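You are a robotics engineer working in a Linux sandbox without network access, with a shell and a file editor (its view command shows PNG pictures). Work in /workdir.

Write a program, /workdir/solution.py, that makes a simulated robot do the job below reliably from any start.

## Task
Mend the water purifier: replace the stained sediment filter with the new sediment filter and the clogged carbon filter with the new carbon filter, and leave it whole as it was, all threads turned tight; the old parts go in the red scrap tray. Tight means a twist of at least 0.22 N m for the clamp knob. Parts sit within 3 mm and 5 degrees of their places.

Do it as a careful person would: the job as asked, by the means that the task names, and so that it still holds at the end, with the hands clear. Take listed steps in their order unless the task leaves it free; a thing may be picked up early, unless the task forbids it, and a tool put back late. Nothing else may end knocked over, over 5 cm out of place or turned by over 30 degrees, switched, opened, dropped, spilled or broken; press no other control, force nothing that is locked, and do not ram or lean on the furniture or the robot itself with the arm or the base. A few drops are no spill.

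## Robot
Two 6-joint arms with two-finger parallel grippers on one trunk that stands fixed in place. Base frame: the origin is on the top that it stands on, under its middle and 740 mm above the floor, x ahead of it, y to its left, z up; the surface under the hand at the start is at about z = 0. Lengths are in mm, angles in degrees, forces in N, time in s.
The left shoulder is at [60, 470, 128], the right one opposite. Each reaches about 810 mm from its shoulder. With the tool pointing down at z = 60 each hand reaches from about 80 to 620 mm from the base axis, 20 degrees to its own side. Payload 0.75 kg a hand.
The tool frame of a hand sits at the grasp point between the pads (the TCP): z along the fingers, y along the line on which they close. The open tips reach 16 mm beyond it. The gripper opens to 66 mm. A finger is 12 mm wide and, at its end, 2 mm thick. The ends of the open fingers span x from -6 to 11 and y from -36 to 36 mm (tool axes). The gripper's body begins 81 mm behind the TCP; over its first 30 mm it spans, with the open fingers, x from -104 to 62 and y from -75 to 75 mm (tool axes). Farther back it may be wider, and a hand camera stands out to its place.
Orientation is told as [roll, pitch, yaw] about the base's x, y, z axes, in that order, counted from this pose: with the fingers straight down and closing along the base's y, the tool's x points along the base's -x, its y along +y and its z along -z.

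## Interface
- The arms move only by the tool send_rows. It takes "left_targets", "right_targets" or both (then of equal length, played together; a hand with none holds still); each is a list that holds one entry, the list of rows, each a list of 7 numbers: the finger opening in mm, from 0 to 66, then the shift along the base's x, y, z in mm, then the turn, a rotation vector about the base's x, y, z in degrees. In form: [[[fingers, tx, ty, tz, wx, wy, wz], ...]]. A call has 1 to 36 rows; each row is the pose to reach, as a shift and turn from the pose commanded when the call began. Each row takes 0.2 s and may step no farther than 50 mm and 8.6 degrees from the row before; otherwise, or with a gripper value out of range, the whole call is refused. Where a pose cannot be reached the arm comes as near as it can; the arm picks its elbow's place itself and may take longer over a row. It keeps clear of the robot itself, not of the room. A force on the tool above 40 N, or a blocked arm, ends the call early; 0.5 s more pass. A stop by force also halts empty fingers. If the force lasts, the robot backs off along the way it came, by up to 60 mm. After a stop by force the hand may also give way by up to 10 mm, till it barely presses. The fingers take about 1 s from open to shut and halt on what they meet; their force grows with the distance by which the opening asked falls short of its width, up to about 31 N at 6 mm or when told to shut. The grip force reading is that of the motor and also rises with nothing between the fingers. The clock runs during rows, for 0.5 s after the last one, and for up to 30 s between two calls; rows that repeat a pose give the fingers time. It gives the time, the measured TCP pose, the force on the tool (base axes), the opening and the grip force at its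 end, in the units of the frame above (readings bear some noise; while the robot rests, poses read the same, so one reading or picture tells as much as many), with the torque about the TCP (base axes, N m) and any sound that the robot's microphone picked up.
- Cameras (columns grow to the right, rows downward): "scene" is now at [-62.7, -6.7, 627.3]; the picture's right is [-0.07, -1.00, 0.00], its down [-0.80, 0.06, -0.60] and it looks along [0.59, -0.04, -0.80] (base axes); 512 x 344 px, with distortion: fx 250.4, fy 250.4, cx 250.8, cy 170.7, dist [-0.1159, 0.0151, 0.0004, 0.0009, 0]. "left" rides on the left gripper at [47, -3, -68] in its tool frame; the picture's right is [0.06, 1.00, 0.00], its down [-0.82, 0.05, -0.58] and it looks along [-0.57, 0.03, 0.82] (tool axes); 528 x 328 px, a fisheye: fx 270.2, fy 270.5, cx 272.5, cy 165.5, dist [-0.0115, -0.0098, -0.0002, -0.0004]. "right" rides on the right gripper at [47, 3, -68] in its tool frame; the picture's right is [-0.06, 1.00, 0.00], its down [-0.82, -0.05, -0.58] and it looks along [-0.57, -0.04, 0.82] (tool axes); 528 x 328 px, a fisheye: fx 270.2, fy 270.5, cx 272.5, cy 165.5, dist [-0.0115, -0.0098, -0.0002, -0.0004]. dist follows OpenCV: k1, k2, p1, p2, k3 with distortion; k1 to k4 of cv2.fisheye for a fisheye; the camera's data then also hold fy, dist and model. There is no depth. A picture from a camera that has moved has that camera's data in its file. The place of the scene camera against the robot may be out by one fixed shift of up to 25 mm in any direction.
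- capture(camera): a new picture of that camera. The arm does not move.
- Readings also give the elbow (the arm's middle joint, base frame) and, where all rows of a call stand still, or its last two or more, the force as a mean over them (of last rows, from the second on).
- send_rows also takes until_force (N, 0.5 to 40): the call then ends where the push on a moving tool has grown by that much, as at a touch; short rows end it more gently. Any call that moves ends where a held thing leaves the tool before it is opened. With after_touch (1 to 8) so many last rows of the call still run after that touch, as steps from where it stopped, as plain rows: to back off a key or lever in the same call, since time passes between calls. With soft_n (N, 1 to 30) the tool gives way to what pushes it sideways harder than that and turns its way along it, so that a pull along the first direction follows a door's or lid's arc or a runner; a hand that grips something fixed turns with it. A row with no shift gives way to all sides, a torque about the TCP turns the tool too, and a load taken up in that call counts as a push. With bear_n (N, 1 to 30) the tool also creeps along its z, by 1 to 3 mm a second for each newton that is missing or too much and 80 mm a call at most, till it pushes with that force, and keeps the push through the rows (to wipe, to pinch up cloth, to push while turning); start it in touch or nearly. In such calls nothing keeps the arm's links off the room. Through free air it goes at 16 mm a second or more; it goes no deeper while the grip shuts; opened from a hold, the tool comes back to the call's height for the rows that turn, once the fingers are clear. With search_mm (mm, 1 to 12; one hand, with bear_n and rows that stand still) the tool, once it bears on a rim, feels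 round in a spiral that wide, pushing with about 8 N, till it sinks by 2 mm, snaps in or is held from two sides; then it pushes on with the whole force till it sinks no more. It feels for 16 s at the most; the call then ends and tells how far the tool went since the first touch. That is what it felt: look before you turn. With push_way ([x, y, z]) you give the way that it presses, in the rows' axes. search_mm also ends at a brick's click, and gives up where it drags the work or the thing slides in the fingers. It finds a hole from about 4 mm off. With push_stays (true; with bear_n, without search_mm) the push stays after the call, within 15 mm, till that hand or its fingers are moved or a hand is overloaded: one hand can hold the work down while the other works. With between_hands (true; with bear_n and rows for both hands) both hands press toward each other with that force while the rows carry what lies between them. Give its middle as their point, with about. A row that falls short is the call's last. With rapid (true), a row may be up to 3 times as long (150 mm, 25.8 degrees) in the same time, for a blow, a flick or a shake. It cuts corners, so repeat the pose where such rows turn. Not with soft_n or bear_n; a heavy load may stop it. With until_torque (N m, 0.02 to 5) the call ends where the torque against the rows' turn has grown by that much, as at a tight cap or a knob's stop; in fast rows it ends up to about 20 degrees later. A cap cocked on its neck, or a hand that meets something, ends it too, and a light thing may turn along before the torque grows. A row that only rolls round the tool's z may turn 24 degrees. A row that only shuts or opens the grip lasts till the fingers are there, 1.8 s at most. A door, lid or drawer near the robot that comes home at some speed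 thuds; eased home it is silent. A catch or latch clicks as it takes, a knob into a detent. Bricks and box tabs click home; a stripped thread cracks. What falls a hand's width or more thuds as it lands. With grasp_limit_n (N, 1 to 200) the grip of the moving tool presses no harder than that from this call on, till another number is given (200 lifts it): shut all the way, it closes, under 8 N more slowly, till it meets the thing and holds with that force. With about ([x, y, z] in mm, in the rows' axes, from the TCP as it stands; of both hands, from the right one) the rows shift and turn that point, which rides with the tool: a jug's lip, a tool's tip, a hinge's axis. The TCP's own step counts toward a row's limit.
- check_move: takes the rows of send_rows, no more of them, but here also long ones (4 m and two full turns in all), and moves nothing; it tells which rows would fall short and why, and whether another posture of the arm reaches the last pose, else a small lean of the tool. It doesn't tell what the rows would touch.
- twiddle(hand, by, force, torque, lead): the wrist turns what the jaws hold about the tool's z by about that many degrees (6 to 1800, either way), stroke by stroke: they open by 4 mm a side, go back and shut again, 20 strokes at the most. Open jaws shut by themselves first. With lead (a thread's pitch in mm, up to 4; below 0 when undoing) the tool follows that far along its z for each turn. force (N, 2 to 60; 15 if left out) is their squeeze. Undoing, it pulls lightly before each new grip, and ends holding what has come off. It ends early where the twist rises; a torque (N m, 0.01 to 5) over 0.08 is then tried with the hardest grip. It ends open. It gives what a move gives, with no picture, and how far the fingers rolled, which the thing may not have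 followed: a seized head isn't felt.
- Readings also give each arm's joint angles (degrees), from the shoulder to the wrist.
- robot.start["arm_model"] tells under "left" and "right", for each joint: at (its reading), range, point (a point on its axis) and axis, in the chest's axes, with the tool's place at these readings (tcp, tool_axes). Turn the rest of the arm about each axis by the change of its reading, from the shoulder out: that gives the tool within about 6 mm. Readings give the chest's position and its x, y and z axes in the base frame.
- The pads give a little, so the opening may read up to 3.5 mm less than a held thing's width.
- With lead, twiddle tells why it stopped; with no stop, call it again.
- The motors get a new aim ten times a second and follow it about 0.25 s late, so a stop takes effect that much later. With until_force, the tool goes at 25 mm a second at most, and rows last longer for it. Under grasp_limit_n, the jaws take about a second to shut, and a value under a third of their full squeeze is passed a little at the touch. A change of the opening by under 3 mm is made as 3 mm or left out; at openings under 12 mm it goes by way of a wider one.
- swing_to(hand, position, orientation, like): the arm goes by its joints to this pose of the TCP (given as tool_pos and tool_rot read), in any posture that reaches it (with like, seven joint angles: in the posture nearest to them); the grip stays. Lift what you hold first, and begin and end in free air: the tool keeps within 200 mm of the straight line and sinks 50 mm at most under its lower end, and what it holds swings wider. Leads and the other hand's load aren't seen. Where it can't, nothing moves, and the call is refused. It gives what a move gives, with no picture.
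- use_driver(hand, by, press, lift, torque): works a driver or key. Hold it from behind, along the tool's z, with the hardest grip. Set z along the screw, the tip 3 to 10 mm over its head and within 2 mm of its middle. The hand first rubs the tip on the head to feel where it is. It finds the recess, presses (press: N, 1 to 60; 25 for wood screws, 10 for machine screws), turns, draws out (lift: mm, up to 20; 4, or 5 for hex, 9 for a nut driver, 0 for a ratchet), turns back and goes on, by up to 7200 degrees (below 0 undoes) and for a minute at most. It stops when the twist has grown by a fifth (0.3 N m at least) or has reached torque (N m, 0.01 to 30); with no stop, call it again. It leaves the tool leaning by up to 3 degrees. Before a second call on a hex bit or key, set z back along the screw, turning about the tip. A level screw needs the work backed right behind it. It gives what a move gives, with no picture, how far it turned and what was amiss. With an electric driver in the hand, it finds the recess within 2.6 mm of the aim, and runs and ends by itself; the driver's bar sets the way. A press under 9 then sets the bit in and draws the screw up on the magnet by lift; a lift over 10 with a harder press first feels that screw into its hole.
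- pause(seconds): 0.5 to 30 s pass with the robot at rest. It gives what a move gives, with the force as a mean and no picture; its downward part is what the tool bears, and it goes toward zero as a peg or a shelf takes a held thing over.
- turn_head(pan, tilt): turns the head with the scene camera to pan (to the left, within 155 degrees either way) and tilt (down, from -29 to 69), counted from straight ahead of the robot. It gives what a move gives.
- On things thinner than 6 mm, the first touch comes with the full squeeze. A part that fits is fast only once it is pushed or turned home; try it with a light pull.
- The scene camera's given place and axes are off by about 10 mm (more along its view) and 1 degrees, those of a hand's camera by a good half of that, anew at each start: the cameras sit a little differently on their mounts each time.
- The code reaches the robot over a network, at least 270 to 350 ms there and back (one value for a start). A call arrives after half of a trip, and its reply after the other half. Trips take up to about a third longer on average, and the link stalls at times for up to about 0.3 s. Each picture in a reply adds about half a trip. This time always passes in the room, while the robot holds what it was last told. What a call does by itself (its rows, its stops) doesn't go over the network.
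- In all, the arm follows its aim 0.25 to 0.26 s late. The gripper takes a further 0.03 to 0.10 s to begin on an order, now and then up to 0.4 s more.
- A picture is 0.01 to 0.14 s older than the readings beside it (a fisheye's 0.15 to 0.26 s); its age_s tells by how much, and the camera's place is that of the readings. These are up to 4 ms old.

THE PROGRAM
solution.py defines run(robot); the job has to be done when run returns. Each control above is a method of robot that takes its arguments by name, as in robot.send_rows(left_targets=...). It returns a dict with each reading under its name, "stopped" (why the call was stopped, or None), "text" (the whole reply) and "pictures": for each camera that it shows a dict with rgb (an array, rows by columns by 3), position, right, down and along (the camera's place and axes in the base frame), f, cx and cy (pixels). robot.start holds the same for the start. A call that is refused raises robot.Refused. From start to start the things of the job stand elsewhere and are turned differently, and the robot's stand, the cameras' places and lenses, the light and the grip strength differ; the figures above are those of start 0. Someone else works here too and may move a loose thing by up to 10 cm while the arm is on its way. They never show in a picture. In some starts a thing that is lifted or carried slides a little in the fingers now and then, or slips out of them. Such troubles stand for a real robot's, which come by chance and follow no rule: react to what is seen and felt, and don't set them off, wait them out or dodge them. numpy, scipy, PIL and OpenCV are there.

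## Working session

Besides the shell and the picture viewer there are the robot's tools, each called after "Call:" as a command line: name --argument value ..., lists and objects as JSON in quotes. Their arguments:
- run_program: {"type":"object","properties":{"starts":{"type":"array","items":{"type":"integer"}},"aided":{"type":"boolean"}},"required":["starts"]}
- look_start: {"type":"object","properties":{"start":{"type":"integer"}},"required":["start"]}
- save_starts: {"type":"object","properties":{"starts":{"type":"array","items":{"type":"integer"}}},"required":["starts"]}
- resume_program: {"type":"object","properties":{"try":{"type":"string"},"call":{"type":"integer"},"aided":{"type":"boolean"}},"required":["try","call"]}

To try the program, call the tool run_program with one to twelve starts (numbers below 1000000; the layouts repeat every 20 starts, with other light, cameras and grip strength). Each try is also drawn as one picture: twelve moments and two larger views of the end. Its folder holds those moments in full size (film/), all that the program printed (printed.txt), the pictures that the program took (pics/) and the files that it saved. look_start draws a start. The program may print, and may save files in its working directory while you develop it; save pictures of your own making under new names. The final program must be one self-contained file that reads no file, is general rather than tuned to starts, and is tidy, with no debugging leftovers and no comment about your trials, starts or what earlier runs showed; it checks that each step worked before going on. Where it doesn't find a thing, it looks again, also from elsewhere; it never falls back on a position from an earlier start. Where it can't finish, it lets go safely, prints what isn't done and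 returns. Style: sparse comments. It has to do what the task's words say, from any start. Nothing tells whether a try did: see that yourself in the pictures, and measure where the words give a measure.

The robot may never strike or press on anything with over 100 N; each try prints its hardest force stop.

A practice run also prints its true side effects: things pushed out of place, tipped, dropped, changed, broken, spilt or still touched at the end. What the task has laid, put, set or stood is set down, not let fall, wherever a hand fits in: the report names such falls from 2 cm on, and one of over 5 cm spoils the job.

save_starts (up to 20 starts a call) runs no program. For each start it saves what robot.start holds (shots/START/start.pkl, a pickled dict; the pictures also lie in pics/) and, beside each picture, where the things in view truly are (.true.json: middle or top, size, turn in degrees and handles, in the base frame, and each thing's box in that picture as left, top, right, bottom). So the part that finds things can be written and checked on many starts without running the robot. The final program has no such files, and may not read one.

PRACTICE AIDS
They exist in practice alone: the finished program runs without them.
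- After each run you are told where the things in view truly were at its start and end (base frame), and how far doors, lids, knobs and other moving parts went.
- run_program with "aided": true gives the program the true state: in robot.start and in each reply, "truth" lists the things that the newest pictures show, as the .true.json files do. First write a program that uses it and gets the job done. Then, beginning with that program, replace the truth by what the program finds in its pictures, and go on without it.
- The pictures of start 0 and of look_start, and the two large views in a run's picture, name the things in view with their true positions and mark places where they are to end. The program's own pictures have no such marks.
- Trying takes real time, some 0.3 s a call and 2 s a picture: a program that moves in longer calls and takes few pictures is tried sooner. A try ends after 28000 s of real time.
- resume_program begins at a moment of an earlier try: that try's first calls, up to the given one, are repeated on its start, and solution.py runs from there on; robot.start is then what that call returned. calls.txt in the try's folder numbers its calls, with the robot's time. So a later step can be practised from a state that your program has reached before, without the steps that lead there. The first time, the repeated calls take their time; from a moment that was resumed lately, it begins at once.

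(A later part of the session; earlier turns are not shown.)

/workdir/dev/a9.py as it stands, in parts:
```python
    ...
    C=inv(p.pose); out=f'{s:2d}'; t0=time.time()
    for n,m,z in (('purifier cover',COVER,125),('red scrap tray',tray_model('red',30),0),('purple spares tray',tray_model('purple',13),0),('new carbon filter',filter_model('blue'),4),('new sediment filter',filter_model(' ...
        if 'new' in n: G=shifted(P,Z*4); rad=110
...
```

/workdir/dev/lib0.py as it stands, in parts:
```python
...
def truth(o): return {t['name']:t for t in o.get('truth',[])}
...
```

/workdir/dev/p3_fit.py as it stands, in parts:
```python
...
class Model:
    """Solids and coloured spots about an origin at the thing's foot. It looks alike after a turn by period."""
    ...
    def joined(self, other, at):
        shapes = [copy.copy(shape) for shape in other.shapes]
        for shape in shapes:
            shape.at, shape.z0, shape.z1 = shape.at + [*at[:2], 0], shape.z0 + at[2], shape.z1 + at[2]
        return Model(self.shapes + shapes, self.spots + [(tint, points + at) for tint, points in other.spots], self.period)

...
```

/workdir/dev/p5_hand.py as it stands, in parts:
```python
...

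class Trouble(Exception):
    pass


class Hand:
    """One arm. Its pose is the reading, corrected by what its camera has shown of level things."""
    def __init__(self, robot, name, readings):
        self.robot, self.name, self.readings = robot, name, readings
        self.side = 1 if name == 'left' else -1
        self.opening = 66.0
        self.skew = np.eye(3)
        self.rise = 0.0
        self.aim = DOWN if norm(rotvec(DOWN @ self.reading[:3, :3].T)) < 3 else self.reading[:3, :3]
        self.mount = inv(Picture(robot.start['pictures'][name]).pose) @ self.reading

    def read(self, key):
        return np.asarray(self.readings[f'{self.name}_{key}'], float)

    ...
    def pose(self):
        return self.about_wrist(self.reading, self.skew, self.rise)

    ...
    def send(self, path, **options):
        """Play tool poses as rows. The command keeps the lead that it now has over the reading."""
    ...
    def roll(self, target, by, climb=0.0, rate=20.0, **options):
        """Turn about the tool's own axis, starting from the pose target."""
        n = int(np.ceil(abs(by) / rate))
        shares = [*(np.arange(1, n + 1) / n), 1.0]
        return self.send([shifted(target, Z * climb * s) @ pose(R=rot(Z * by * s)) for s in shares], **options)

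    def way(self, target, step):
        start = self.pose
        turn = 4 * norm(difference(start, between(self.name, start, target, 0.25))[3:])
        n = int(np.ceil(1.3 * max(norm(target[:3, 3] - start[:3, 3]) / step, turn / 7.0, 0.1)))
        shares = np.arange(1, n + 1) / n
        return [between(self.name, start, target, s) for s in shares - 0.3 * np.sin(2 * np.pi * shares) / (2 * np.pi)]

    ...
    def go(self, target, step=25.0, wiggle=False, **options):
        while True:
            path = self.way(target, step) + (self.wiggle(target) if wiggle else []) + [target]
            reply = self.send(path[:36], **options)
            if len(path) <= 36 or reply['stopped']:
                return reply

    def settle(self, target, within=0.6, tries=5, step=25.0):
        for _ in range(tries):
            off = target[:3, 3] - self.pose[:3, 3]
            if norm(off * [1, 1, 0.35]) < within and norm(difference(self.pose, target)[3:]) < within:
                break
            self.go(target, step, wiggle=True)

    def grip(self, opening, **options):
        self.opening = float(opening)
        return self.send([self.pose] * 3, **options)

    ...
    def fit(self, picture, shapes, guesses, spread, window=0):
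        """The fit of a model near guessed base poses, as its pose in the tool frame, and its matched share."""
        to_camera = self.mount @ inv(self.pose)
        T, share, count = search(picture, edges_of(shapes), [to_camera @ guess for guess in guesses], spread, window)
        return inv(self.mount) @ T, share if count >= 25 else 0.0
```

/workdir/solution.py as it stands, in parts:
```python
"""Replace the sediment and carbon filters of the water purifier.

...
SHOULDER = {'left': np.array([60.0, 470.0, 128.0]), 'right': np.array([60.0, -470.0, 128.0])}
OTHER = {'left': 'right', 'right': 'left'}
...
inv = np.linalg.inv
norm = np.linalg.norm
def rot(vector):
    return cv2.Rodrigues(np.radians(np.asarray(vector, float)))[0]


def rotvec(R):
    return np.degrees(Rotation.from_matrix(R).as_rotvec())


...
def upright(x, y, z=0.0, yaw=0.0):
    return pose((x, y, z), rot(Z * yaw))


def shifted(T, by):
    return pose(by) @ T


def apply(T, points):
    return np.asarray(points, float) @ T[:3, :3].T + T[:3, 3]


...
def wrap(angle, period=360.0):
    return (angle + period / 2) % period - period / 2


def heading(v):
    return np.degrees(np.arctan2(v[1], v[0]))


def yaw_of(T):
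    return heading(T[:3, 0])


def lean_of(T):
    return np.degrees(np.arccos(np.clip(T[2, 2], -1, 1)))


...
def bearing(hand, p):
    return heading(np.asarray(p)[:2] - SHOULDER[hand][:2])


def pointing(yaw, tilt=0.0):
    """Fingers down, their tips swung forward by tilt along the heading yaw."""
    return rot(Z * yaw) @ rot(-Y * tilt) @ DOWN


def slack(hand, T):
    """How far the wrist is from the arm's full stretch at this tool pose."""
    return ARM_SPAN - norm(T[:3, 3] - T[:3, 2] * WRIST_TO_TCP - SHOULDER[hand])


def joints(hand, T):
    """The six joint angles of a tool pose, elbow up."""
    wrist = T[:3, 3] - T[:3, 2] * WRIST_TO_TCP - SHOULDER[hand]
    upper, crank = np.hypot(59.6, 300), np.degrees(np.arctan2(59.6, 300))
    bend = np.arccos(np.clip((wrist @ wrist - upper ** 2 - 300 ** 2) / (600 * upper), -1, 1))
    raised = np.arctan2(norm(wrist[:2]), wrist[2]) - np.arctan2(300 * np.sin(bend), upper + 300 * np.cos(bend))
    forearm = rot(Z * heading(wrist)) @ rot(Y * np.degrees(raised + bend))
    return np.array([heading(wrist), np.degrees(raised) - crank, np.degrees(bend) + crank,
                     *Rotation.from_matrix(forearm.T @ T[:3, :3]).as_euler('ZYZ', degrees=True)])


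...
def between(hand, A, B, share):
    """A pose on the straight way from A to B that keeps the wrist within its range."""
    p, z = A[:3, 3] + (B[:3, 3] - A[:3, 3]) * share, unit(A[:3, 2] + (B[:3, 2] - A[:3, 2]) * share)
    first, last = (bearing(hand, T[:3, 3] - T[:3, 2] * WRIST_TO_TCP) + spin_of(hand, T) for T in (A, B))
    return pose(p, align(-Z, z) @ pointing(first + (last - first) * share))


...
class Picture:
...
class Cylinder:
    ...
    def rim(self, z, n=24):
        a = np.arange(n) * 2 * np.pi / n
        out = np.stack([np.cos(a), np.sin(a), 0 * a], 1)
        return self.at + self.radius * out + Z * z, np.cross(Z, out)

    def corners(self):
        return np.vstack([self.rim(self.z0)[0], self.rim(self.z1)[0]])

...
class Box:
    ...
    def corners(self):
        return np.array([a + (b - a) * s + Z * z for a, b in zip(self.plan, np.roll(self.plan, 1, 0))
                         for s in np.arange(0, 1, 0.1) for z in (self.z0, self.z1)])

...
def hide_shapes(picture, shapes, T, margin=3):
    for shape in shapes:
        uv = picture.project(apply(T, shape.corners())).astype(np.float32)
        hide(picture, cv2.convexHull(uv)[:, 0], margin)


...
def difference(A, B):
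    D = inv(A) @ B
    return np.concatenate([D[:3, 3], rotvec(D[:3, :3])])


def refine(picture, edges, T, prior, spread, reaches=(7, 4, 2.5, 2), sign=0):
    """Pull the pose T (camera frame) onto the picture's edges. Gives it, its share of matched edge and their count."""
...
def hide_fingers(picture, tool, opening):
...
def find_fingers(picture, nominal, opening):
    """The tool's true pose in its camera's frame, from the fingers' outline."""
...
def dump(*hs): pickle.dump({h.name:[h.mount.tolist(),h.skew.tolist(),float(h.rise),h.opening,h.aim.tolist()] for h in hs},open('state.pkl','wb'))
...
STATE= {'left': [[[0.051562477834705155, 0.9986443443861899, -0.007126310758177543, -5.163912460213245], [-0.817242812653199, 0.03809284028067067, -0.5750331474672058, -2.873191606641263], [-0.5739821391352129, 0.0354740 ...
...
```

```bash
cd /workdir && cat > dev/p4_parts.py <<'EOF'
# ---------------------------------------------------------------- the parts

def circle(radius, z, n=8):
    return Cylinder(radius, z, z).rim(z, n)[0]


def square(half, z):
    return np.array([[x, y, z] for x in (-half, 0, half) for y in (-half, 0, half) if x or y], float)


def filter_model(tint):
    spots = np.vstack([circle(5, 100, 4), circle(12, 100), *(circle(22, z, 5) for z in (35, 60))])
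    return Model([Cylinder(22, 0, 97.5)], [(tint, spots)], 0)


def tray_model(tint, height):
    spots = np.vstack([square(30, 4), square(58, 4)])
    return Model([Box(75, 0, height, edges='top', solid=False, chamfer=16)], [(tint, spots)], 90)


COVER = Model([Box(75, 0, 56.5), Cylinder(17, 63, 76.25, edges='top side')],
              [('blue', np.vstack([circle(4, 78, 4), circle(11, 78, 12)])),
               ('white', np.vstack([square(35, 56.5), square(66, 56.5)]))], 90)
HEAD = Model([Box(70, 7, 14, edges='top'), Cylinder(20, 14, 33, edges='top side')],
             [('grey', np.vstack([circle(14, 33, 4), square(45, 14), square(64, 14)]))], 90)
KNOB = Model([Cylinder(18, 0, 21, edges='top side')], [('black', np.vstack([circle(7, 21, 5), circle(13, 21, 10)]))], 0)

SOCKETS = {'sediment': np.array([-38.0, -38, 26]), 'carbon': np.array([38.0, -38, 26]),
           'membrane': np.array([38.0, 38, 26]), 'mineral': np.array([-38.0, 38, 26])}
HEAD_SEAT, KNOB_SEAT, COVER_SEAT = Z * 119, Z * 152, Z * 125
TAP_REACH = 131.0
BASE = Box(74.5, 0, 26, edges='top', chamfer=8)
CLOSED_BODY = Model([BASE, Box(56, 26, 126, edges='')], [('white', square(69, 26))], 90)
OPEN_BODY = Model([BASE, Cylinder(4, 26, 164, edges='top side'),
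                   *(Cylinder(27.75, 26, 37.5, at[:2], edges='top') for at in SOCKETS.values())],
                  [('white', square(69, 26))], 360)
OPEN_BODY = OPEN_BODY.joined(filter_model('green'), SOCKETS['membrane']).joined(filter_model('pink'), SOCKETS['mineral'])


class Thing:
    """Something loose. The pads take it at the height contact, where it is about width across."""

    def __init__(self, name, own, contact=0.0, width=0.0):
        self.name, self.own, self.contact, self.width = name, own, contact, width
        self.pose = upright(300, 0)
        self.parts = {}

    @property
    def model(self):
        return functools.reduce(lambda model, part: model.joined(part.own, self.parts[part][:3, 3]), self.parts, self.own)


EOF
python3 - <<'EOF'
s=open('/workdir/dev/p5_hand.py').read()
a=s.index('    def grip(self')
s=s[:a]+'''    def grip(self, opening):
        self.opening = float(opening)
        return self.send([self.pose] * 3)

    def reachable(self, T):
        """The pose, drawn back toward the shoulder as far as the arm's span asks."""
        back = -(rot(Z * bearing(self.name, T[:3, 3])) @ X)
        for _ in range(60):
            if slack(self.name, T) > SLACK / 2:
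                break
            T = shifted(T, 5 * back)
        return T

    def travel(self, target, height):
        """Up to a safe height, across, and down to the target."""
        start = self.pose
        for T in (shifted(T, Z * max(height - T[2, 3], 0)) for T in (start, target)):
            if min(norm(difference(T, end)) for end in (start, target)) > 8:
                self.go(self.reachable(T), 32)
        self.go(target, 32 if target[2, 3] > height - 8 else 20)

    def tilt_for(self, point, yaw):
        """The least tilt with which the pads reach a point."""
        for tilt in range(50):
            if slack(self.name, holding(point, yaw, tilt)) > SLACK:
                return tilt
        return 90

    def viewpoint(self, point, distance):
        for tilt in range(0, 60, 2):
            R = pointing(bearing(self.name, point), tilt)
            T = pose(point - R @ (LENS + distance * SIGHT), R)
            if slack(self.name, T) > SLACK:
                break
        return T

    def picture(self):
        picture = Picture(self.robot.capture(camera=self.name)['pictures'][self.name])
        hide_fingers(picture, self.mount, self.width)
        return picture

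    def calibrate(self):
        picture = Picture(self.robot.capture(camera=self.name)['pictures'][self.name])
        self.mount, share = find_fingers(picture, inv(picture.pose) @ self.reading, self.width)
        return share

    def look(self, thing, radius=12, lift=6, turn=4, picture=None):
        """Measure a standing thing near its last place. Tells whether it is there."""
        picture, model = picture or self.picture(), thing.model
        if self.held:
            hide_shapes(picture, self.held.own.shapes, self.mount @ self.grasp)
        T, share, tint = locate(picture, model, self.mount @ inv(self.pose), thing.pose, radius, lift, turn,
                                4 if model.period else 1)
        seen = inv(self.mount) @ T
        if share < 0.5 or tint < 0.45 or lean_of(self.pose @ seen) > 8:
            return False
        self.level(seen, thing.pose[2, 3])
        T = self.pose @ seen
        thing.pose = upright(*T[:3, 3], yaw_of(T))
        return True

    def inspect(self, picture=None):
        """Measure how the held thing sits in the fingers. Tells whether it could be seen."""
        picture = picture or self.picture()
        model = self.held.own
        guesses = [self.mount @ pose(PAD + Z * slid) @ pose(R=rot(Y * swing)) @ pose(-PAD) @ self.grasp
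                   for slid in (0, 5) for swing in (0, -4, 4)]
        spread = [5, 5, 8, 6, 6, 6 if model.period else 0.01]
        T, share, count = max((refine(picture, model.edges, guess, guess, spread) for guess in guesses), key=lambda fit: fit[1])
        if share > 0.45:
            self.grasp = inv(self.mount) @ T
        return share > 0.45


'''
s=s.replace('''class Trouble(Exception):
    pass
''','''PAD = np.array([2.5, 0, 13])
LENS = np.array([47.0, 0, -68])
SIGHT = rot(-Y * 22) @ Z
SLACK = 12.0


class Trouble(Exception):
    pass


def holding(point, yaw, tilt):
    """The tool pose with the pads at a point."""
    return pose(point, pointing(yaw, tilt)) @ pose(-PAD)
''').replace("        self.skew = np.eye(3)\n","        self.held, self.grasp = None, np.eye(4)\n        self.skew = np.eye(3)\n")
open('/workdir/dev/p5_hand.py','w').write(s)
EOF
cat > dev/p6_job.py <<'EOF'
# ---------------------------------------------------------------- the job

class Job:
    def __init__(self, robot):
        self.robot = robot
        readings = dict(robot.start)
        self.hands = {name: Hand(robot, name, readings) for name in SHOULDER}
        self.purifier = Thing('purifier', CLOSED_BODY)
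        self.cover = Thing('cover', COVER, 68, 34)
        self.knob = Thing('clamp knob', KNOB, 8, 34)
        self.head = Thing('filter head', HEAD, 22, 40)
        self.old = {'sediment': Thing('stained sediment filter', filter_model('brown'), 78, 44),
                    'carbon': Thing('clogged carbon filter', filter_model('grey'), 78, 44)}
        self.new = {'sediment': Thing('new sediment filter', filter_model('white'), 78, 44),
                    'carbon': Thing('new carbon filter', filter_model('blue'), 78, 44)}
        self.scrap = Thing('scrap tray', tray_model('red', 30))
        self.spares = Thing('spares tray', tray_model('purple', 13))
        self.seats = {self.head: pose(HEAD_SEAT), self.knob: pose(KNOB_SEAT), self.cover: pose(COVER_SEAT)}
        self.purifier.parts = dict(self.seats)
        self.standing = [self.scrap, self.spares, *self.new.values()]
        self.scene_shift = np.zeros(3)

    # ------------------------------------------------------------ finding things

    def scene(self):
        picture = Picture(self.robot.capture(camera='scene')['pictures']['scene'])
        picture.pose = shifted(picture.pose, self.scene_shift)
        return picture

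    def spot(self, picture, thing, radius, lift=0):
        """Search the scene camera's picture for a thing. Gives its pose, or None."""
        T, share, tint = locate(picture, thing.model, inv(picture.pose), thing.pose, radius, lift, 180, 1)
        if share < 0.45 or tint < 0.4:
            return None
        T, eye = picture.pose @ T, picture.pose[:3, 3]
        top = apply(T, Z * thing.model.height)
        level = eye + (top - eye) * (thing.pose[2, 3] + thing.model.height - eye[2]) / (top[2] - eye[2])
        thing.pose = upright(*level[:2], thing.pose[2, 3], yaw_of(T))
        return T

    def find(self, thing, radius=130):
        """Look for a thing with the scene camera, from several directions if need be."""
        self.clear()
        pan = np.clip(heading(thing.pose[:2, 3] + [60, 0]), -70, 70)
        for turn, reach in ((None, radius), ((pan, 62), radius), ((pan / 2, 50), 480), ((35, 62), 480), ((-35, 62), 480)):
            if turn:
                self.robot.turn_head(pan=float(turn[0]), tilt=float(turn[1]))
            if self.spot(self.scene(), thing, reach) is not None:
                return
        raise Trouble(f'the {thing.name} is not to be seen')

    def sight(self, hand, thing, point=None):
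        """Go and look at a thing from some way off; find it anew if it is not there."""
        for distance in (200, 230, 170):
            at = apply(thing.pose, Z * thing.model.height if point is None else point)
            hand.travel(hand.viewpoint(at, distance), self.headroom(hand))
            if hand.look(thing, 45, 15, 8):
                return
            self.find(thing)
        raise Trouble(f'the {hand.name} hand cannot make out the {thing.name}')

    def survey(self):
        self.clear()
        for hand in self.hands.values():
            hand.calibrate()
        for thing in (self.purifier, self.scrap, self.spares):
            self.find(thing, 480)
        for thing in self.new.values():
            thing.pose = shifted(self.spares.pose, Z * 4)
            self.find(thing)

    # ------------------------------------------------------------ room on the table

    def headroom(self, hand):
        """The TCP's height at which the hand and its load pass over everything."""
        hanging = hand.grasp[2, 3] if hand.held else 16
        return hanging + (135 if hand.held else self.purifier.model.height + 25)

    def clear(self, but=None):
        for hand in self.hands.values():
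            rest = np.array([250, hand.side * 400, 300])
            if hand is not but and norm(hand.pose[:3, 3] - rest) > 40:
                tilt = np.degrees(np.arccos(-hand.pose[2, 2])) if hand.held else 0
                hand.travel(pose(rest, pointing(bearing(hand.name, rest), tilt)), self.headroom(hand))

    def nearest(self, point):
        return min(self.hands.values(), key=lambda hand: norm((point - SHOULDER[hand.name])[:2]))

    def free_place(self, thing, hands, yaws=(0,)):
        """The place on the table, near the robot and in reach of these hands, with the most room round it."""
        ways = circle(1, 0, 36)[:, :2]
        bounds = [(apply(other.pose, np.vstack([shape.corners() for shape in other.own.shapes]))[:, :2] @ ways.T).max(0)
                  for other in self.standing if other is not thing]
        discs = [(self.purifier.pose[:2, 3], TAP_REACH), ((0, 0), 55), *((at[:2], 120) for at in SHOULDER.values())]
        bounds += [ways @ at + radius for at, radius in discs]
        places = np.array([(x, y) for x in range(20, 360, 10) for y in range(-400, 401, 10)], float)
        reach = np.array([norm(places - SHOULDER[hand.name][:2], axis=1) for hand in hands])
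        strain = 0.25 * np.maximum(reach - 560, 0).sum(0) + np.maximum(240 - reach, 0).sum(0) + 0.03 * places[:, 0]
        if len(hands) > 1:
            strain += np.maximum(150 - norm(places, axis=1), 0)
        options = []
        for yaw in yaws:
            own = (apply(upright(0, 0, 0, yaw), thing.own.shapes[0].corners())[:, :2] @ ways.T).min(0)
            room = np.min([(places @ ways.T + own - bound).max(1) for bound in bounds], 0)
            merit = np.minimum(room, 45 + room / 10) - strain - 0.05 * abs(yaw - yaws[0])
            options.append((merit.max(), room[merit.argmax()], upright(*places[merit.argmax()], 0, yaw)))
        _, room, place = max(options, key=lambda option: option[0])
        if room < 10:
            raise Trouble(f'there is no room to put the {thing.name} down')
        return place

    # ------------------------------------------------------------ taking and putting

    def pose_of(self, thing):
        return self.purifier.pose @ self.purifier.parts[thing] if thing in self.purifier.parts else thing.pose

    def close_in(self, hand, thing, yaw, tilt):
        """Bring the open fingers round a thing, measuring on the way."""
        host = self.purifier if thing in self.purifier.parts else thing
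        target = lambda: holding(apply(self.pose_of(thing), Z * thing.contact), yaw, tilt)
        over = thing.own.height - thing.contact + 3
        hand.opening = min(thing.width + 20, 66)
        hand.go(target() @ pose(-Z * (over + 22)), 20)
        for _ in range(4):
            if not hand.look(host, 18, 8, 5):
                raise Trouble(f'the {thing.name} is not where it was seen')
            above = target() @ pose(-Z * (over + 12))
            if norm(difference(above, hand.pose)[:2]) < 2.5:
                break
            hand.settle(above, 1.5, 2)
        for _ in range(4):
            hand.settle(target(), 1.0, 3, step=8)
            if not hand.look(host, 6, 4, 2):
                raise Trouble(f'the {thing.name} is not where it was seen')
            if (np.abs(difference(target(), hand.pose)[:3]) < [2, 2, 3]).all():
                return
        raise Trouble(f'the {hand.name} hand does not get to the {thing.name}')

    def seize(self, hand, thing):
        hand.grip(0)
        if abs(hand.width - thing.width) > 4.5:
            raise Trouble(f'the fingers did not close on the {thing.name}')
        hand.held, hand.grasp = thing, inv(hand.pose) @ self.pose_of(thing)
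        hand.grasp[1, 3] = 0
        self.purifier.parts.pop(thing, None)
        self.standing = [other for other in self.standing if other is not thing]

    def lift(self, hand, by):
        hand.go(shifted(hand.pose, Z * by), 6)
        hand.inspect()

    def carrying(self, hand, place, yaw=None):
        """The tool pose that brings the held thing to a place. A round thing may turn so that the hand faces yaw."""
        T = place @ inv(hand.grasp)
        if yaw is not None:
            T = place @ pose(R=rot(Z * (yaw - heading(T[:3, 1]) + 90))) @ inv(hand.grasp)
        return T

    def lower(self, hand, target, force=6):
        """Go down toward the target till the load touches. Gives the height that is left."""
        drop = hand.pose[2, 3] - target[2, 3] + 14
        start = hand.pose
        end = shifted(target, -Z * 14)
        hand.send([between(hand.name, start, end, s) for s in np.linspace(0, 1, min(int(drop / 3), 34) + 1)[1:]] + [end],
                  until_force=force)
        return hand.pose[2, 3] - target[2, 3]

    def release(self, hand):
        thing, hand.held = hand.held, None
        hand.grip(min(thing.width + 20, 66))
        hand.go(hand.pose @ pose(-Z * (thing.own.height - thing.contact + 25)), 8)

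    def set_down(self, hand, place):
        thing = hand.held
        yaw = None if thing.own.period else bearing(hand.name, place[:3, 3])
        hand.travel(shifted(self.carrying(hand, place, yaw), Z * 45), self.headroom(hand))
        hand.inspect()
        target = self.carrying(hand, place, yaw)
        hand.go(shifted(target, Z * 22), 8)
        for force in (6, 9, 12):
            if self.lower(hand, target, force) < 10:
                break
        else:
            raise Trouble(f'the {thing.name} does not come down')
        T = hand.pose @ hand.grasp
        hand.rise += place[2, 3] - T[2, 3]
        thing.pose = upright(*T[:2, 3], place[2, 3], yaw_of(T))
        self.standing.append(thing)
        self.release(hand)
        hand.look(thing)

    def take_off(self, hand, part, rise):
        """Lift a part off the purifier and stand it on the table."""
        self.clear(hand)
        self.sight(hand, self.purifier)
        point = apply(self.pose_of(part), Z * part.contact)
        yaw = bearing(hand.name, point)
        self.close_in(hand, part, yaw, hand.tilt_for(point + Z * rise, yaw))
        self.seize(hand, part)
        self.lift(hand, rise)
        self.park(hand)

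    def park(self, hand):
        part = hand.held
        back = -(rot(Z * bearing(hand.name, hand.pose[:3, 3])) @ X)
        natural = yaw_of(hand.pose @ hand.grasp) - bearing(hand.name, hand.pose[:3, 3]) - 90 * hand.side
        self.set_down(hand, self.free_place(part, [hand], natural + np.array([0, -15, 15, -30, 30, -45, 45])))

    # ------------------------------------------------------------ the steps

    def assign(self):
        self.near = self.nearest(self.purifier.pose[:3, 3])
        self.far = self.hands[OTHER[self.near.name]]

    def remove_cover(self):
        self.assign()
        self.take_off(self.far, self.cover, 60)

    def knob_height(self, hand, picture):
        """The knob's lift off its seat, measured against the head."""
        camera = hand.mount @ inv(hand.pose)
        guesses = [camera @ self.pose_of(self.knob) @ pose(Z * dz) for dz in (0, -2.5, 2.5)]
        T = max((refine(picture, KNOB.edges, G, G, [1, 1, 5, 0.1, 0.1, 0.01]) for G in guesses), key=lambda fit: fit[1])[0]
        return (inv(camera @ self.purifier.pose) @ T)[2, 3] - KNOB_SEAT[2]

    def stroke(self, hand, by):
        """One turn of the knob, from the far end of the wrist's range."""
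        point = apply(self.pose_of(self.knob), Z * self.knob.contact)
        yaw = bearing(hand.name, point)
        tilt = hand.tilt_for(point - (rot(Z * yaw) @ X) * 8, yaw)
        target = pose(point, pointing(yaw, tilt) @ rot(-Z * by / 2)) @ pose(-Z * PAD[2])
        hand.roll(hand.pose, wrap(-by / 2) - hand.read('joint angles')[6] * -1 if 0 else 0) if 0 else None
        return target
EOF
cat > dev/dbg.py <<'EOF'
# ---- practice scaffolding
import pickle,base64,sys,io,time
np.set_printoptions(precision=1,suppress=True,linewidth=200)
FITS=[]
class Spy:
    def __init__(s,r,n0=0):
        s.r=r; s.start=r.start; s.Refused=r.Refused; s.log=[]; s.n0=n0; s.truth={t['name']:t for t in r.start.get('truth',[])}; s.last=dict(r.start)
    def __getattr__(s,n):
        if n.startswith('__'): raise AttributeError(n)
        f=getattr(s.r,n)
        def g(**k):
            o=f(**k); s.last.update(o)
            if n=='capture': s.truth={t['name']:t for t in o.get('truth',[])}
            s.log.append((n,k,o))
            if o.get('stopped'): print('      STOP',s.n,o['stopped'][:110])
            for w in ('thud','click','crack'):
                if w in o.get('text',''): print('      SOUND',s.n,[l for l in o['text'].split('\n') if w in l])
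            return o
        return g
    @property
    def n(s): return s.n0+len(s.log)
    def tr(s,*names):
        return ' '.join(f"{n.split()[0][:4]}{n.split()[1][:4]}{[int(v) for v in t['centre']]}y{t.get('yaw'):.0f}t{t.get('tilt')}" for n,t in s.truth.items() if any(k in n for k in names) and 'centre' in t)
SPY=None
def show(h,tag=''):
    T=h.pose
    print('   ',tag,'#%d t%.0f'%(SPY.n,h.readings['time_s']),h.name,T[:3,3],'z',T[:3,2]*57.3,'q6',h.read('joint angles')[6],'F',h.read('contact_force'),'Tz %.2f'%h.read('torque')[2],'w',h.width)
_locate=locate
LAST=[0,0]
def locate(picture,model,camera,guess,*a):
    t=time.time(); o=_locate(picture,model,camera,guess,*a); LAST[:]=o[1],o[2],time.time()-t
    FITS.append((SPY.n,picture.rgb.astype('u1'),np.packbits(picture.clear),{k:getattr(picture,k) for k in('focal','centre','dist','fisheye','pose','size')},[(type(x).__name__,vars(x)) for x in model.shapes],model.spots,model.period,camera,guess,a,o))
    return o
_look=Hand.look
def look(h,thing,*a,**k):
    G=thing.pose; ok=_look(h,thing,*a,**k); W=thing.pose
    key={'purifier':['cover','head','knob'] if len(thing.parts)>2 else ['head','knob','water']}.get(thing.name,[thing.name])
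    print(f"      look #{SPY.n} {h.name[0]} {thing.name} {'ok' if ok else 'FAIL'} q{LAST[0]:.2f} c{LAST[1]:.2f} {LAST[2]:.1f}s",W[:2,3],'y%.1f'%yaw_of(W),'d',W[:2,3]-G[:2,3],'skew',rotvec(h.skew)[:2],'rise %.1f'%h.rise,SPY.tr(*key))
    return ok
Hand.look=look
_inspect=Hand.inspect
def inspect(h,*a,**k):
    ok=_inspect(h,*a,**k); W=h.pose@h.grasp
    print(f"      inspect #{SPY.n} {h.held.name} {'ok' if ok else 'FAIL'}",h.grasp[:3,3],'axis',h.grasp[:2,2]*57.3,'at',W[:3,3],'y%.1f'%yaw_of(W),SPY.tr(h.held.name))
    return ok
Hand.inspect=inspect
_spot=Job.spot
def spot(j,p,thing,*a,**k):
    o=_spot(j,p,thing,*a,**k); print(f"      spot #{SPY.n} {thing.name} {'FAIL' if o is None else 'ok'} q{LAST[0]:.2f} c{LAST[1]:.2f} {LAST[2]:.1f}s",thing.pose[:3,3],'y%.0f'%yaw_of(thing.pose),SPY.tr(thing.name)); return o
Job.spot=spot
def _traced(name):
    f=getattr(Job,name)
    def g(j,h,*a,**k):
        o=f(j,h,*a,**k); show(h,name+(' %.1f'%o if isinstance(o,float) else '')); return o
    setattr(Job,name,g)
for _n in ('close_in','seize','lower','release','lift'): _traced(_n)
class _P(pickle.Pickler):
    def persistent_id(s,o):
        if isinstance(o,Spy): return 'robot'
        if o is SPY.readings: return 'readings'
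        if isinstance(o,type) and o.__name__ in ('Job','Hand','Thing','Model','Box','Cylinder'): return 'class '+o.__name__
        if isinstance(o,Model):
            for k,v in globals().items():
                if v is o: return 'class '+k
class _U(pickle.Unpickler):
    def persistent_load(s,i): return SPY if i=='robot' else SPY.readings if i=='readings' else globals()[i[6:]]
def checkpoint(job,name):
    with open(f'ck_{name}_{SPY.n}.pkl','wb') as f: _P(f).dump(job)
    print(f'== {name} done at call {SPY.n}, t={SPY.last["time_s"]:.0f}')
def begin(robot):
    global SPY
    SPY=Spy(robot,globals().get('CALL0',0))
    if 'STATE' in globals():
        SPY.readings=dict(robot.start); return _U(io.BytesIO(base64.b64decode(STATE))).load()
    job=Job(SPY); SPY.readings=job.hands['left'].readings; return job
def finish():
    pickle.dump([(n,k,{a:b for a,b in o.items() if a!='pictures' or KEEP}) for n,k,o in SPY.log],open('log.pkl','wb')); pickle.dump(FITS,open('fits.pkl','wb'))
KEEP=True
EOF
cat > mk.sh <<'EOF'
#!/bin/bash
# mk.sh script [run checkpoint-name]
cd /workdir; cat dev/p[0-9]_*.py dev/dbg.py > solution.py
if [ -n "$2" ]; then f=$(ls runs/$2/ck_$3_*.pkl | tail -1); n=${f##*_}; n=${n%.pkl}; echo "CALL0=$n" >> solution.py; echo "STATE='$(base64 -w0 $f)'" >> solution.py; echo "resume runs/$2 call $n"; fi
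cat dev/$1.py >> solution.py; python3 -m py_compile solution.py
EOF
cat > dev/e12.py <<'EOF'
def run(robot):
    job=begin(robot)
    try:
        job.survey(); checkpoint(job,'survey')
        job.remove_cover(); checkpoint(job,'cover')
        job.clear(); job.sight(job.near,job.purifier)
        job.close_in(job.near,job.knob,bearing(job.near.name,job.purifier.pose[:3,3]),0); checkpoint(job,'atknob')
    finally: finish()
EOF
./mk.sh e12
```

```text
(no output)
```

Call:
run_program --starts '[14,2,16,5]' --aided true

```text
start 14: the program ran to its end; ended at 105 s after 44 calls; force stops 0; side effects: none; picture: runs/016_start14/film.png
truly, at the start (base frame, mm): water purifier middle [304.0, -10.0, 83.0], turned -70.0 degrees; new sediment filter middle [364.0, 335.0, 54.0], turned 40.0 degrees; new carbon filter middle [383.0, 266.0, 54.0], turned -89.0 degrees; purifier cover middle [295.0, 16.0, 164.0], turned -70.0 degrees; stained sediment filter middle [246.0, 39.0, 76.0], turned -70.0 degrees; clogged carbon filter middle [272.0, -33.0, 76.0], turned -70.0 degrees; scrap top [324.0, -313.0, 4.0], turned -116.0 degrees; red scrap tray middle [324.0, -313.0, 15.0], turned -116.0 degrees; purple spares tray middle [382.0, 302.0, 7.0], turned -89.0 degrees; purifier leaflet middle [603.0, -51.0, 133.0], turned -88.0 degrees
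truly, at the end (base frame, mm): water purifier middle [304.0, -10.0, 83.0], turned -70.0 degrees; new sediment filter middle [364.0, 335.0, 54.0], turned 40.0 degrees; new carbon filter middle [383.0, 266.0, 54.0], turned -89.0 degrees; filter head middle [295.0, 16.0, 135.0], turned -70.0 degrees; purifier cover middle [32.0, -203.0, 39.0], turned -78.0 degrees; clamp knob middle [295.0, 16.0, 162.0], turned -71.0 degrees; stained sediment filter middle [246.0, 39.0, 76.0], turned -70.0 degrees; clogged carbon filter middle [272.0, -33.0, 76.0], turned -70.0 degrees; scrap top [324.0, -313.0, 4.0], turned -116.0 degrees; red scrap tray middle [324.0, -313.0, 15.0], turned -116.0 degrees; purifier leaflet middle [603.0, -51.0, 133.0], turned -88.0 degrees; purple spares tray middle [382.0, 302.0, 7.0], turned -89.0 degrees
 4.1s [283.4  18.7] y17.7 d [-4.1 -6.9] skew [2.4 2.8] rise 5.6 puricove[295, 16, 164]y-70t0
      look #13 r purifier ok q0.87 c0.97 1.2s [281.9  25.9] y18.3 d [-1.5  7.2] skew [2.9 1.6] rise 1.7 puricove[295, 16, 164]y-70t0
      look #16 r purifier ok q0.83 c0.93 1.2s [280.9  25.8] y18.2 d [-1.  -0.1] skew [3.  1.7] rise 2.2 puricove[295, 16, 164]y-70t0
      look #20 r purifier ok q0.82 c0.92 0.3s [282.1  25.3] y18.1 d [ 1.2 -0.4] skew [2.6 1.6] rise 1.6 puricove[295, 16, 164]y-70t0
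    close_in #20 t44 right [282.2  23.9 209. ] z [  6.3  12.4 -55.6] q6 0.3 F [-0.8 -3.6 -1.8] Tz -0.02 w 54.0
    seize #21 t46 right [282.1  25.  207.4] z [  6.3  12.6 -55.5] q6 0.3 F [-1.  -1.1  0.1] Tz 0.01 w 32.8
      inspect #23 cover ok [20.1  0.6 79.8] axis [-13.9  -0.8] at [282.   25.4 184.4] y18.2 puricove[295, 15, 223]y-70t0
    lift #23 t50 right [282.   25.5 266.7] z [  6.2  12.5 -55.6] q6 -0.5 F [ -5.2 -11.8  -8.4] Tz -0.06 w 32.8
      inspect #26 cover ok [17.   0.5 80.6] axis [-11.   -0.6] at [  22.1 -199.1   48.9] y11.8 puricove[35, -207, 88]y-78t4
      STOP 28 stopped in row 10 (right hand): the force on the tool changed by as much as was asked; the commanded pose now 
    lower -0.8 #28 t62 right [  18.7 -197.2   81.6] z [  5.8   9.9 -56.1] q6 53.0 F [ 0.2  1.3 -1.4] Tz 0.02 w 32.8
    release #30 t66 right [  16.6 -205.3  110.9] z [  6.    8.8 -56.3] q6 52.1 F [ 0.1 -0.3 -4.2] Tz -0.03 w 53.8
      look #31 r cover ok q0.88 c1.00 0.7s [  21.6 -199. ] y12.2 d [ 3.6 -1.5] skew [2.1 2. ] rise 2.7 puricove[32, -203, 39]y-78t0
== cover done at call 31, t=66
      look #35 l purifier ok q0.85 c0.95 2.8s [299.  16.] y19.4 d [16.9 -9.3] skew [-0.2 -1.4] rise -3.0 watepuri[304, -10, 83]y-70t0 filthead[295, 16, 135]y-70t0 clamknob[295, 16, 162]y-71t0
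      look #37 l purifier ok q0.75 c1.00 1.2s [296.9  17. ] y19.4 d [-2.1  0.9] skew [-0.4 -0.9] rise -2.5 watepuri[304, -10, 83]y-70t0 filthead[295, 16, 135]y-70t0 clamknob[295, 16, 162]y-71t0
      look #40 l purifier ok q0.75 c1.00 1.7s [297.7  17.5] y19.3 d [0.8 0.6] skew [-0.2 -0.9] rise -2.6 watepuri[304, -10, 83]y-70t0 filthead[295, 16, 135]y-70t0 clamknob[295, 16, 162]y-71t0
      look #44 l purifier ok q0.74 c1.00 0.3s [296.6  17.6] y19.6 d [-1.1  0.1] skew [-0.5 -0.8] rise -3.2 watepuri[304, -10, 83]y-70t0 filthead[295, 16, 135]y-70t0 clamknob[295, 16, 162]y-71t0
    close_in #44 t104 left [298.2  15.4 172.5] z [ -0.2  -0.1 -57.3] q6 0.1 F [ 1.7 -2.4  1.9] Tz -0.04 w 54.0
== atknob done at call 44, t=104

start 2: the program ran to its end; ended at 102 s after 44 calls; force stops 0; side effects: none; picture: runs/016_start2/film.png
truly, at the start (base frame, mm): water purifier middle [251.0, -89.0, 83.0], turned -39.0 degrees; new sediment filter middle [286.0, 212.0, 54.0], turned 13.0 degrees; new carbon filter middle [350.0, 154.0, 54.0], turned -57.0 degrees; membrane filter middle [283.0, -66.0, 76.0], turned -39.0 degrees; mineral filter middle [224.0, -18.0, 76.0], turned -39.0 degrees; purifier cover middle [229.0, -72.0, 164.0], turned -39.0 degrees; stained sediment filter middle [176.0, -77.0, 76.0], turned -39.0 degrees; clogged carbon filter middle [235.0, -125.0, 76.0], turned -39.0 degrees; scrap top [284.0, -423.0, 4.0], turned -52.0 degrees; blue shorts middle [461.0, 428.0, 34.0], its own corners (two of the hem, then the upper outer ends) [[471.0, 474.0, 1.0], [342.0, 465.0, 1.0], [343.0, 360.0, 6.0], [491.0, 335.0, 2.0]], the middle of its top edge [385.0, 408.0, 1.0], 18% lying open; red scrap tray middle [284.0, -423.0, 15.0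], turned -52.0 degrees; purifier leaflet middle [562.0, -103.0, 133.0], turned -88.0 degrees; purple spares tray middle [330.0, 185.0, 7.0], turned -57.0 degrees
truly, at the end (base frame, mm): water purifier middle [251.0, -89.0, 83.0], turned -39.0 degrees; new sediment filter middle [286.0, 212.0, 54.0], turned 13.0 degrees; new carbon filter middle [350.0, 154.0, 54.0], turned -57.0 degrees; membrane filter middle [283.0, -66.0, 76.0], turned -39.0 degrees; mineral filter middle [224.0, -18.0, 76.0], turned -39.0 degrees; filter head middle [229.0, -72.0, 135.0], turned -39.0 degrees; purifier cover middle [13.0, 197.0, 39.0], turned -94.0 degrees; clamp knob middle [229.0, -72.0, 162.0], turned -39.0 degrees; stained sediment filter middle [176.0, -77.0, 76.0], turned -39.0 degrees; scrap top [284.0, -423.0, 4.0], turned -52.0 degrees; purple spares tray middle [330.0, 185.0, 7.0], turned -57.0 degrees; purifier leaflet middle [562.0, -103.0, 133.0], turned -88.0 degrees; blue shorts middle [461.0, 428.0, 34.0], its own corners (two of the hem, then the upper outer ends) [[471.0, 474.0, 1.0], [342.0, 465.0, 1.0], [343.0, 360.0, 6.0], [491.0, 335.0, 2.0]], the middle of its top edge [385.0, 408.0, 1.0], 18% lying open; red scrap tray middle [284.0, -423.0, 15.0], turned -52.0 degrees
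, 164]y-39t0
      look #16 l purifier ok q0.87 c0.94 1.2s [236.8 -70.9] y-37.3 d [-0.4  0.5] skew [ 1.7 -1.1] rise -0.7 puricove[229, -72, 164]y-39t0
      look #20 l purifier ok q0.81 c0.94 0.3s [236.9 -71.5] y-37.3 d [ 0.1 -0.7] skew [ 1.6 -1.2] rise -1.2 puricove[229, -72, 164]y-39t0
    close_in #20 t42 left [235.4 -70.9 207.1] z [  6.3 -19.  -53.7] q6 0.6 F [ 1.5 -3.8  0.6] Tz -0.02 w 53.9
    seize #21 t45 left [235.5 -71.1 206.9] z [  6.3 -19.1 -53.7] q6 0.6 F [ 3.  -8.7  3.9] Tz -0.01 w 32.9
      inspect #23 cover ok [27.  -0.1 77.3] axis [-19.5  -0.1] at [236.1 -72.5 185.7] y-37.6 puricove[229, -73, 225]y-39t0
    lift #23 t48 left [235.6 -71.1 267.5] z [  6.3 -18.9 -53.7] q6 0.8 F [-4.5 13.2 -9.7] Tz -0.07 w 32.9
      inspect #26 cover FAIL [27.  -0.1 77.3] axis [-19.5  -0.1] at [ 21.1 202.9  49. ] y-85.4 puricove[12, 199, 82]y-93t11
      STOP 28 stopped in row 7 (left hand): the force on the tool changed by as much as was asked; the commanded pose now li
    lower 7.5 #28 t61 left [ 19.2 196.6  89.4] z [-10.  -17.5 -53.6] q6 -38.5 F [-1.2  2.  -0.2] Tz 0.11 w 31.1
    release #30 t65 left [ 23.8 209.7 107.2] z [-10.  -16.5 -54. ] q6 -37.8 F [-1.3  0.6 -3.6] Tz -0.03 w 54.2
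      look #31 l cover ok q0.93 c1.00 0.7s [ 16.9 195. ] y-91.5 d [-1.5  0.2] skew [ 1.3 -1.1] rise 0.1 puricove[13, 197, 39]y-94t0
== cover done at call 31, t=65
      look #35 r purifier ok q0.83 c0.78 2.8s [244.  -81.8] y-42.1 d [  7.1 -10.2] skew [-3.  -2.2] rise -2.8 watepuri[251, -89, 83]y-39t0 filthead[229, -72, 135]y-39t0 clamknob[229, -72, 162]y-39t0
      look #37 r purifier ok q0.78 c1.00 1.2s [243.9 -81.3] y-42.6 d [-0.   0.4] skew [-3.3 -2.2] rise -3.5 watepuri[251, -89, 83]y-39t0 filthead[229, -72, 135]y-39t0 clamknob[229, -72, 162]y-39t0
      look #40 r purifier ok q0.76 c1.00 2.4s [244.8 -82.9] y-42.5 d [ 0.9 -1.5] skew [-3.6 -2. ] rise -3.8 watepuri[251, -89, 83]y-39t0 filthead[229, -72, 135]y-39t0 clamknob[229, -72, 162]y-39t0
      look #42 r purifier ok q0.78 c0.94 1.0s [244.  -81.5] y-42.6 d [-0.8  1.4] skew [-3.3 -2.2] rise -3.4 watepuri[251, -89, 83]y-39t0 filthead[229, -72, 135]y-39t0 clamknob[229, -72, 162]y-39t0
      look #44 r purifier ok q0.72 c1.00 0.4s [245.  -82.5] y-42.5 d [ 1. -1.] skew [-3.7 -2. ] rise -3.8 watepuri[251, -89, 83]y-39t0 filthead[229, -72, 135]y-39t0 clamknob[229, -72, 162]y-39t0
    close_in #44 t102 right [245.8 -81.  172.3] z [  0.3  -0.  -57.3] q6 0.0 F [-0.1 -1.2 -0.9] Tz -0.05 w 53.9
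== atknob done at call 44, t=102

start 16: the program crashed; ended at 84 s after 38 calls; force stops 0; side effects: none; picture: runs/016_start16/film.png
truly, at the start (base frame, mm): water purifier middle [344.0, 50.0, 83.0], turned -100.0 degrees; new sediment filter middle [325.0, 331.0, 54.0], turned 121.0 degrees; new carbon filter middle [328.0, 254.0, 54.0], turned -108.0 degrees; membrane filter middle [379.0, 33.0, 76.0], turned -100.0 degrees; purifier cover middle [349.0, 77.0, 164.0], turned -100.0 degrees; stained sediment filter middle [318.0, 121.0, 76.0], turned -100.0 degrees; clogged carbon filter middle [304.0, 47.0, 76.0], turned -100.0 degrees; scrap top [317.0, -307.0, 4.0], turned -104.0 degrees; purple spares tray middle [340.0, 288.0, 7.0], turned -108.0 degrees; purifier leaflet middle [569.0, -23.0, 133.0], turned -88.0 degrees; red scrap tray middle [317.0, -307.0, 15.0], turned -104.0 degrees
truly, at the end (base frame, mm): water purifier middle [344.0, 50.0, 83.0], turned -100.0 degrees; new sediment filter middle [325.0, 331.0, 54.0], turned 121.0 degrees; new carbon filter middle [328.0, 254.0, 54.0], turned -108.0 degrees; purifier cover middle [349.0, 77.0, 164.0], turned -100.0 degrees; stained sediment filter middle [318.0, 121.0, 76.0], turned -100.0 degrees; clogged carbon filter middle [304.0, 47.0, 76.0], turned -100.0 degrees; scrap top [317.0, -307.0, 4.0], turned -104.0 degrees; purifier leaflet middle [569.0, -23.0, 133.0], turned -88.0 degrees; red scrap tray middle [317.0, -307.0, 15.0], turned -104.0 degrees; purple spares tray middle [340.0, 288.0, 7.0], turned -108.0 degrees
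cove[349, 76, 164]y-100t0
    close_in #17 t35 right [354.3  71.3 203.9] z [ 14.3  26.6 -48.7] q6 0.5 F [3.3 8.7 3.4] Tz 0.01 w 54.1
    seize #18 t38 right [352.3  71.4 203.3] z [ 14.2  26.4 -48.8] q6 0.5 F [0.4 1.4 0.5] Tz -0.07 w 32.8
      STOP 19 stopped in row 11 (right hand): the held thing left the tool; the commanded pose is now the measured one
      inspect #20 cover ok [41.4  0.8 72.5] axis [-32.4   1.5] at [352.5  73.3 174.6] y-11.2 puricove[349, 77, 164]y-100t0
    lift #20 t41 right [352.2  70.2 258.1] z [ 14.2  26.6 -48.7] q6 0.6 F [-5.  -9.9 -5.1] Tz 0.02 w 0.0
      inspect #23 cover FAIL [41.4  0.8 72.5] axis [-32.4   1.5] at [  17.5 -201.3   48.1] y17.7 puricove[349, 77, 164]y-100t0
    lower -14.2 #25 t54 right [  24.  -206.1   69. ] z [ -1.2  32.5 -47.2] q6 24.4 F [0.5 0.1 3. ] Tz -0.02 w 0.0
    release #27 t59 right [  26.2 -228.1  103.5] z [ -0.7  31.6 -47.8] q6 22.8 F [ 0.1  2.7 -2.8] Tz 0.06 w 54.1
      look #28 r cover FAIL q0.22 c0.00 1.1s [  21. -199.] y17.3 d [0. 0.] skew [-1.5 -0.5] rise 9.5 puricove[349, 77, 164]y-100t0
== cover done at call 28, t=59
      look #32 l purifier FAIL q0.27 c0.52 1.6s [355.3  75.2] y-10.9 d [0. 0.] skew [0. 0.] rise 0.0 watepuri[344, 50, 83]y-100t0 filthead[349, 77, 135]y-100t0
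      spot #34 purifier ok q0.56 c0.53 0.9s [519.   69.2   0. ] y-10 watepuri[344, 50, 83]y-100t0 puricove[349, 77, 164]y-100t0
      look #36 l purifier ok q0.53 c0.52 1.1s [543.1 107.7] y4.2 d [24.1 38.6] skew [-0.3  0.2] rise -15.5 watepuri[344, 50, 83]y-100t0 filthead[349, 77, 135]y-100t0
      look #38 l purifier FAIL q0.32 c0.73 0.7s [543.1 107.7] y4.2 d [0. 0.] skew [-0.3  0.2] rise -15.5 watepuri[344, 50, 83]y-100t0 filthead[349, 77, 135]y-100t0
Traceback (most recent call last):
  File "solution.py", line 1071, in run
    job.close_in(job.near,job.knob,bearing(job.near.name,job.purifier.pose[:3,3]),0); checkpoint(job,'atknob')
    ~~~~~~~~~~~~^^^^^^^^^^^^^^^^^^^^^^^^^^^^^^^^^^^^^^^^^^^^^^^^^^^^^^^^^^^^^^^^^^^^
  File "solution.py", line 1040, in g
    o=f(j,h,*a,**k); show(h,name+(' %.1f'%o if isinstance(o,float) else '')); return o
  File "solution.py", line 879, in close_in
    raise Trouble(f'the {thing.name} is not where it was seen')
<run_path>.Trouble: the clamp knob is not where it was seen

start 5: the program crashed; ended at 144 s after 67 calls; force stops 0; side effects: none; picture: runs/016_start5/film.png
truly, at the start (base frame, mm): water purifier middle [365.0, 1.0, 83.0], turned -130.0 degrees; new sediment filter middle [360.0, 324.0, 54.0], turned -86.0 degrees; new carbon filter middle [365.0, 252.0, 54.0], turned -86.0 degrees; membrane filter middle [388.0, -32.0, 76.0], turned -130.0 degrees; purifier cover middle [383.0, 22.0, 164.0], turned -130.0 degrees; stained sediment filter middle [378.0, 75.0, 76.0], turned -130.0 degrees; clogged carbon filter middle [329.0, 17.0, 76.0], turned -130.0 degrees; scrap top [407.0, -240.0, 4.0], turned -77.0 degrees; purple spares tray middle [363.0, 288.0, 7.0], turned -86.0 degrees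; red scrap tray middle [407.0, -240.0, 15.0], turned -77.0 degrees; purifier leaflet middle [616.0, 23.0, 133.0], turned -88.0 degrees
truly, at the end (base frame, mm): water purifier middle [365.0, 1.0, 83.0], turned -130.0 degrees; new carbon filter middle [365.0, 252.0, 54.0], turned -86.0 degrees; membrane filter middle [388.0, -32.0, 76.0], turned -130.0 degrees; filter head middle [383.0, 22.0, 135.0], turned -130.0 degrees; purifier cover middle [20.0, -204.0, 39.0], turned -95.0 degrees; clamp knob middle [383.0, 22.0, 162.0], turned -130.0 degrees; stained sediment filter middle [378.0, 75.0, 76.0], turned -130.0 degrees; clogged carbon filter middle [329.0, 17.0, 76.0], turned -130.0 degrees; scrap top [407.0, -240.0, 4.0], turned -77.0 degrees; purifier leaflet middle [616.0, 23.0, 133.0], turned -88.0 degrees; red scrap tray middle [407.0, -240.0, 15.0], turned -77.0 degrees; purple spares tray middle [363.0, 288.0, 7.0], turned -86.0 degrees
 20.3] y51.6 d [-14.1  -3.7] skew [-0.9  3.2] rise -1.9 watepuri[365, 1, 83]y-130t0 filthead[383, 22, 135]y-130t0 clamknob[383, 22, 162]y-130t0
      look #40 l purifier ok q0.78 c1.00 1.0s [371.7  17.4] y52.0 d [-1.7 -2.8] skew [-1.1  3.8] rise -5.7 watepuri[365, 1, 83]y-130t0 filthead[383, 22, 135]y-130t0 clamknob[383, 22, 162]y-130t0
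      look #43 l purifier ok q0.75 c0.98 0.8s [371.6  16.3] y52.0 d [-0.1 -1.1] skew [-1.2  3.6] rise -4.4 watepuri[365, 1, 83]y-130t0 filthead[383, 22, 135]y-130t0 clamknob[383, 22, 162]y-130t0
      look #46 l purifier ok q0.77 c1.00 0.7s [370.6  16.5] y52.0 d [-1.   0.2] skew [-1.3  3.6] rise -4.8 watepuri[365, 1, 83]y-130t0 filthead[383, 22, 135]y-130t0 clamknob[383, 22, 162]y-130t0
      look #49 l purifier ok q0.77 c1.00 0.9s [371.8  15. ] y52.1 d [ 1.2 -1.5] skew [-1.2  3.4] rise -3.6 watepuri[365, 1, 83]y-130t0 filthead[383, 22, 135]y-130t0 clamknob[383, 22, 162]y-130t0
      look #55 l purifier ok q0.75 c1.00 0.3s [371.   14.7] y51.9 d [-0.8 -0.3] skew [-1.3  3.5] rise -4.4 watepuri[365, 1, 83]y-130t0 filthead[383, 22, 135]y-130t0 clamknob[383, 22, 162]y-130t0
      look #59 l purifier ok q0.75 c1.00 0.3s [371.4  15.5] y51.8 d [0.3 0.8] skew [-1.1  3.6] rise -4.5 watepuri[365, 1, 83]y-130t0 filthead[383, 22, 135]y-130t0 clamknob[383, 22, 162]y-130t0
      look #63 l purifier ok q0.72 c1.00 0.3s [371.   15.9] y51.8 d [-0.4  0.4] skew [-1.2  3.5] rise -3.9 watepuri[365, 1, 83]y-130t0 filthead[383, 22, 135]y-130t0 clamknob[383, 22, 162]y-130t0
      look #67 l purifier ok q0.75 c1.00 0.3s [371.9  15.7] y51.8 d [ 0.9 -0.3] skew [-1.1  3.7] rise -4.6 watepuri[365, 1, 83]y-130t0 filthead[383, 22, 135]y-130t0 clamknob[383, 22, 162]y-130t0
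Traceback (most recent call last):
  File "solution.py", line 1071, in run
    job.close_in(job.near,job.knob,bearing(job.near.name,job.purifier.pose[:3,3]),0); checkpoint(job,'atknob')
    ~~~~~~~~~~~~^^^^^^^^^^^^^^^^^^^^^^^^^^^^^^^^^^^^^^^^^^^^^^^^^^^^^^^^^^^^^^^^^^^^
  File "solution.py", line 1040, in g
    o=f(j,h,*a,**k); show(h,name+(' %.1f'%o if isinstance(o,float) else '')); return o
  File "solution.py", line 890, in close_in
    raise Trouble(f'the {hand.name} hand does not get to the {thing.name}')
<run_path>.Trouble: the left hand does not get to the clamp knob
```

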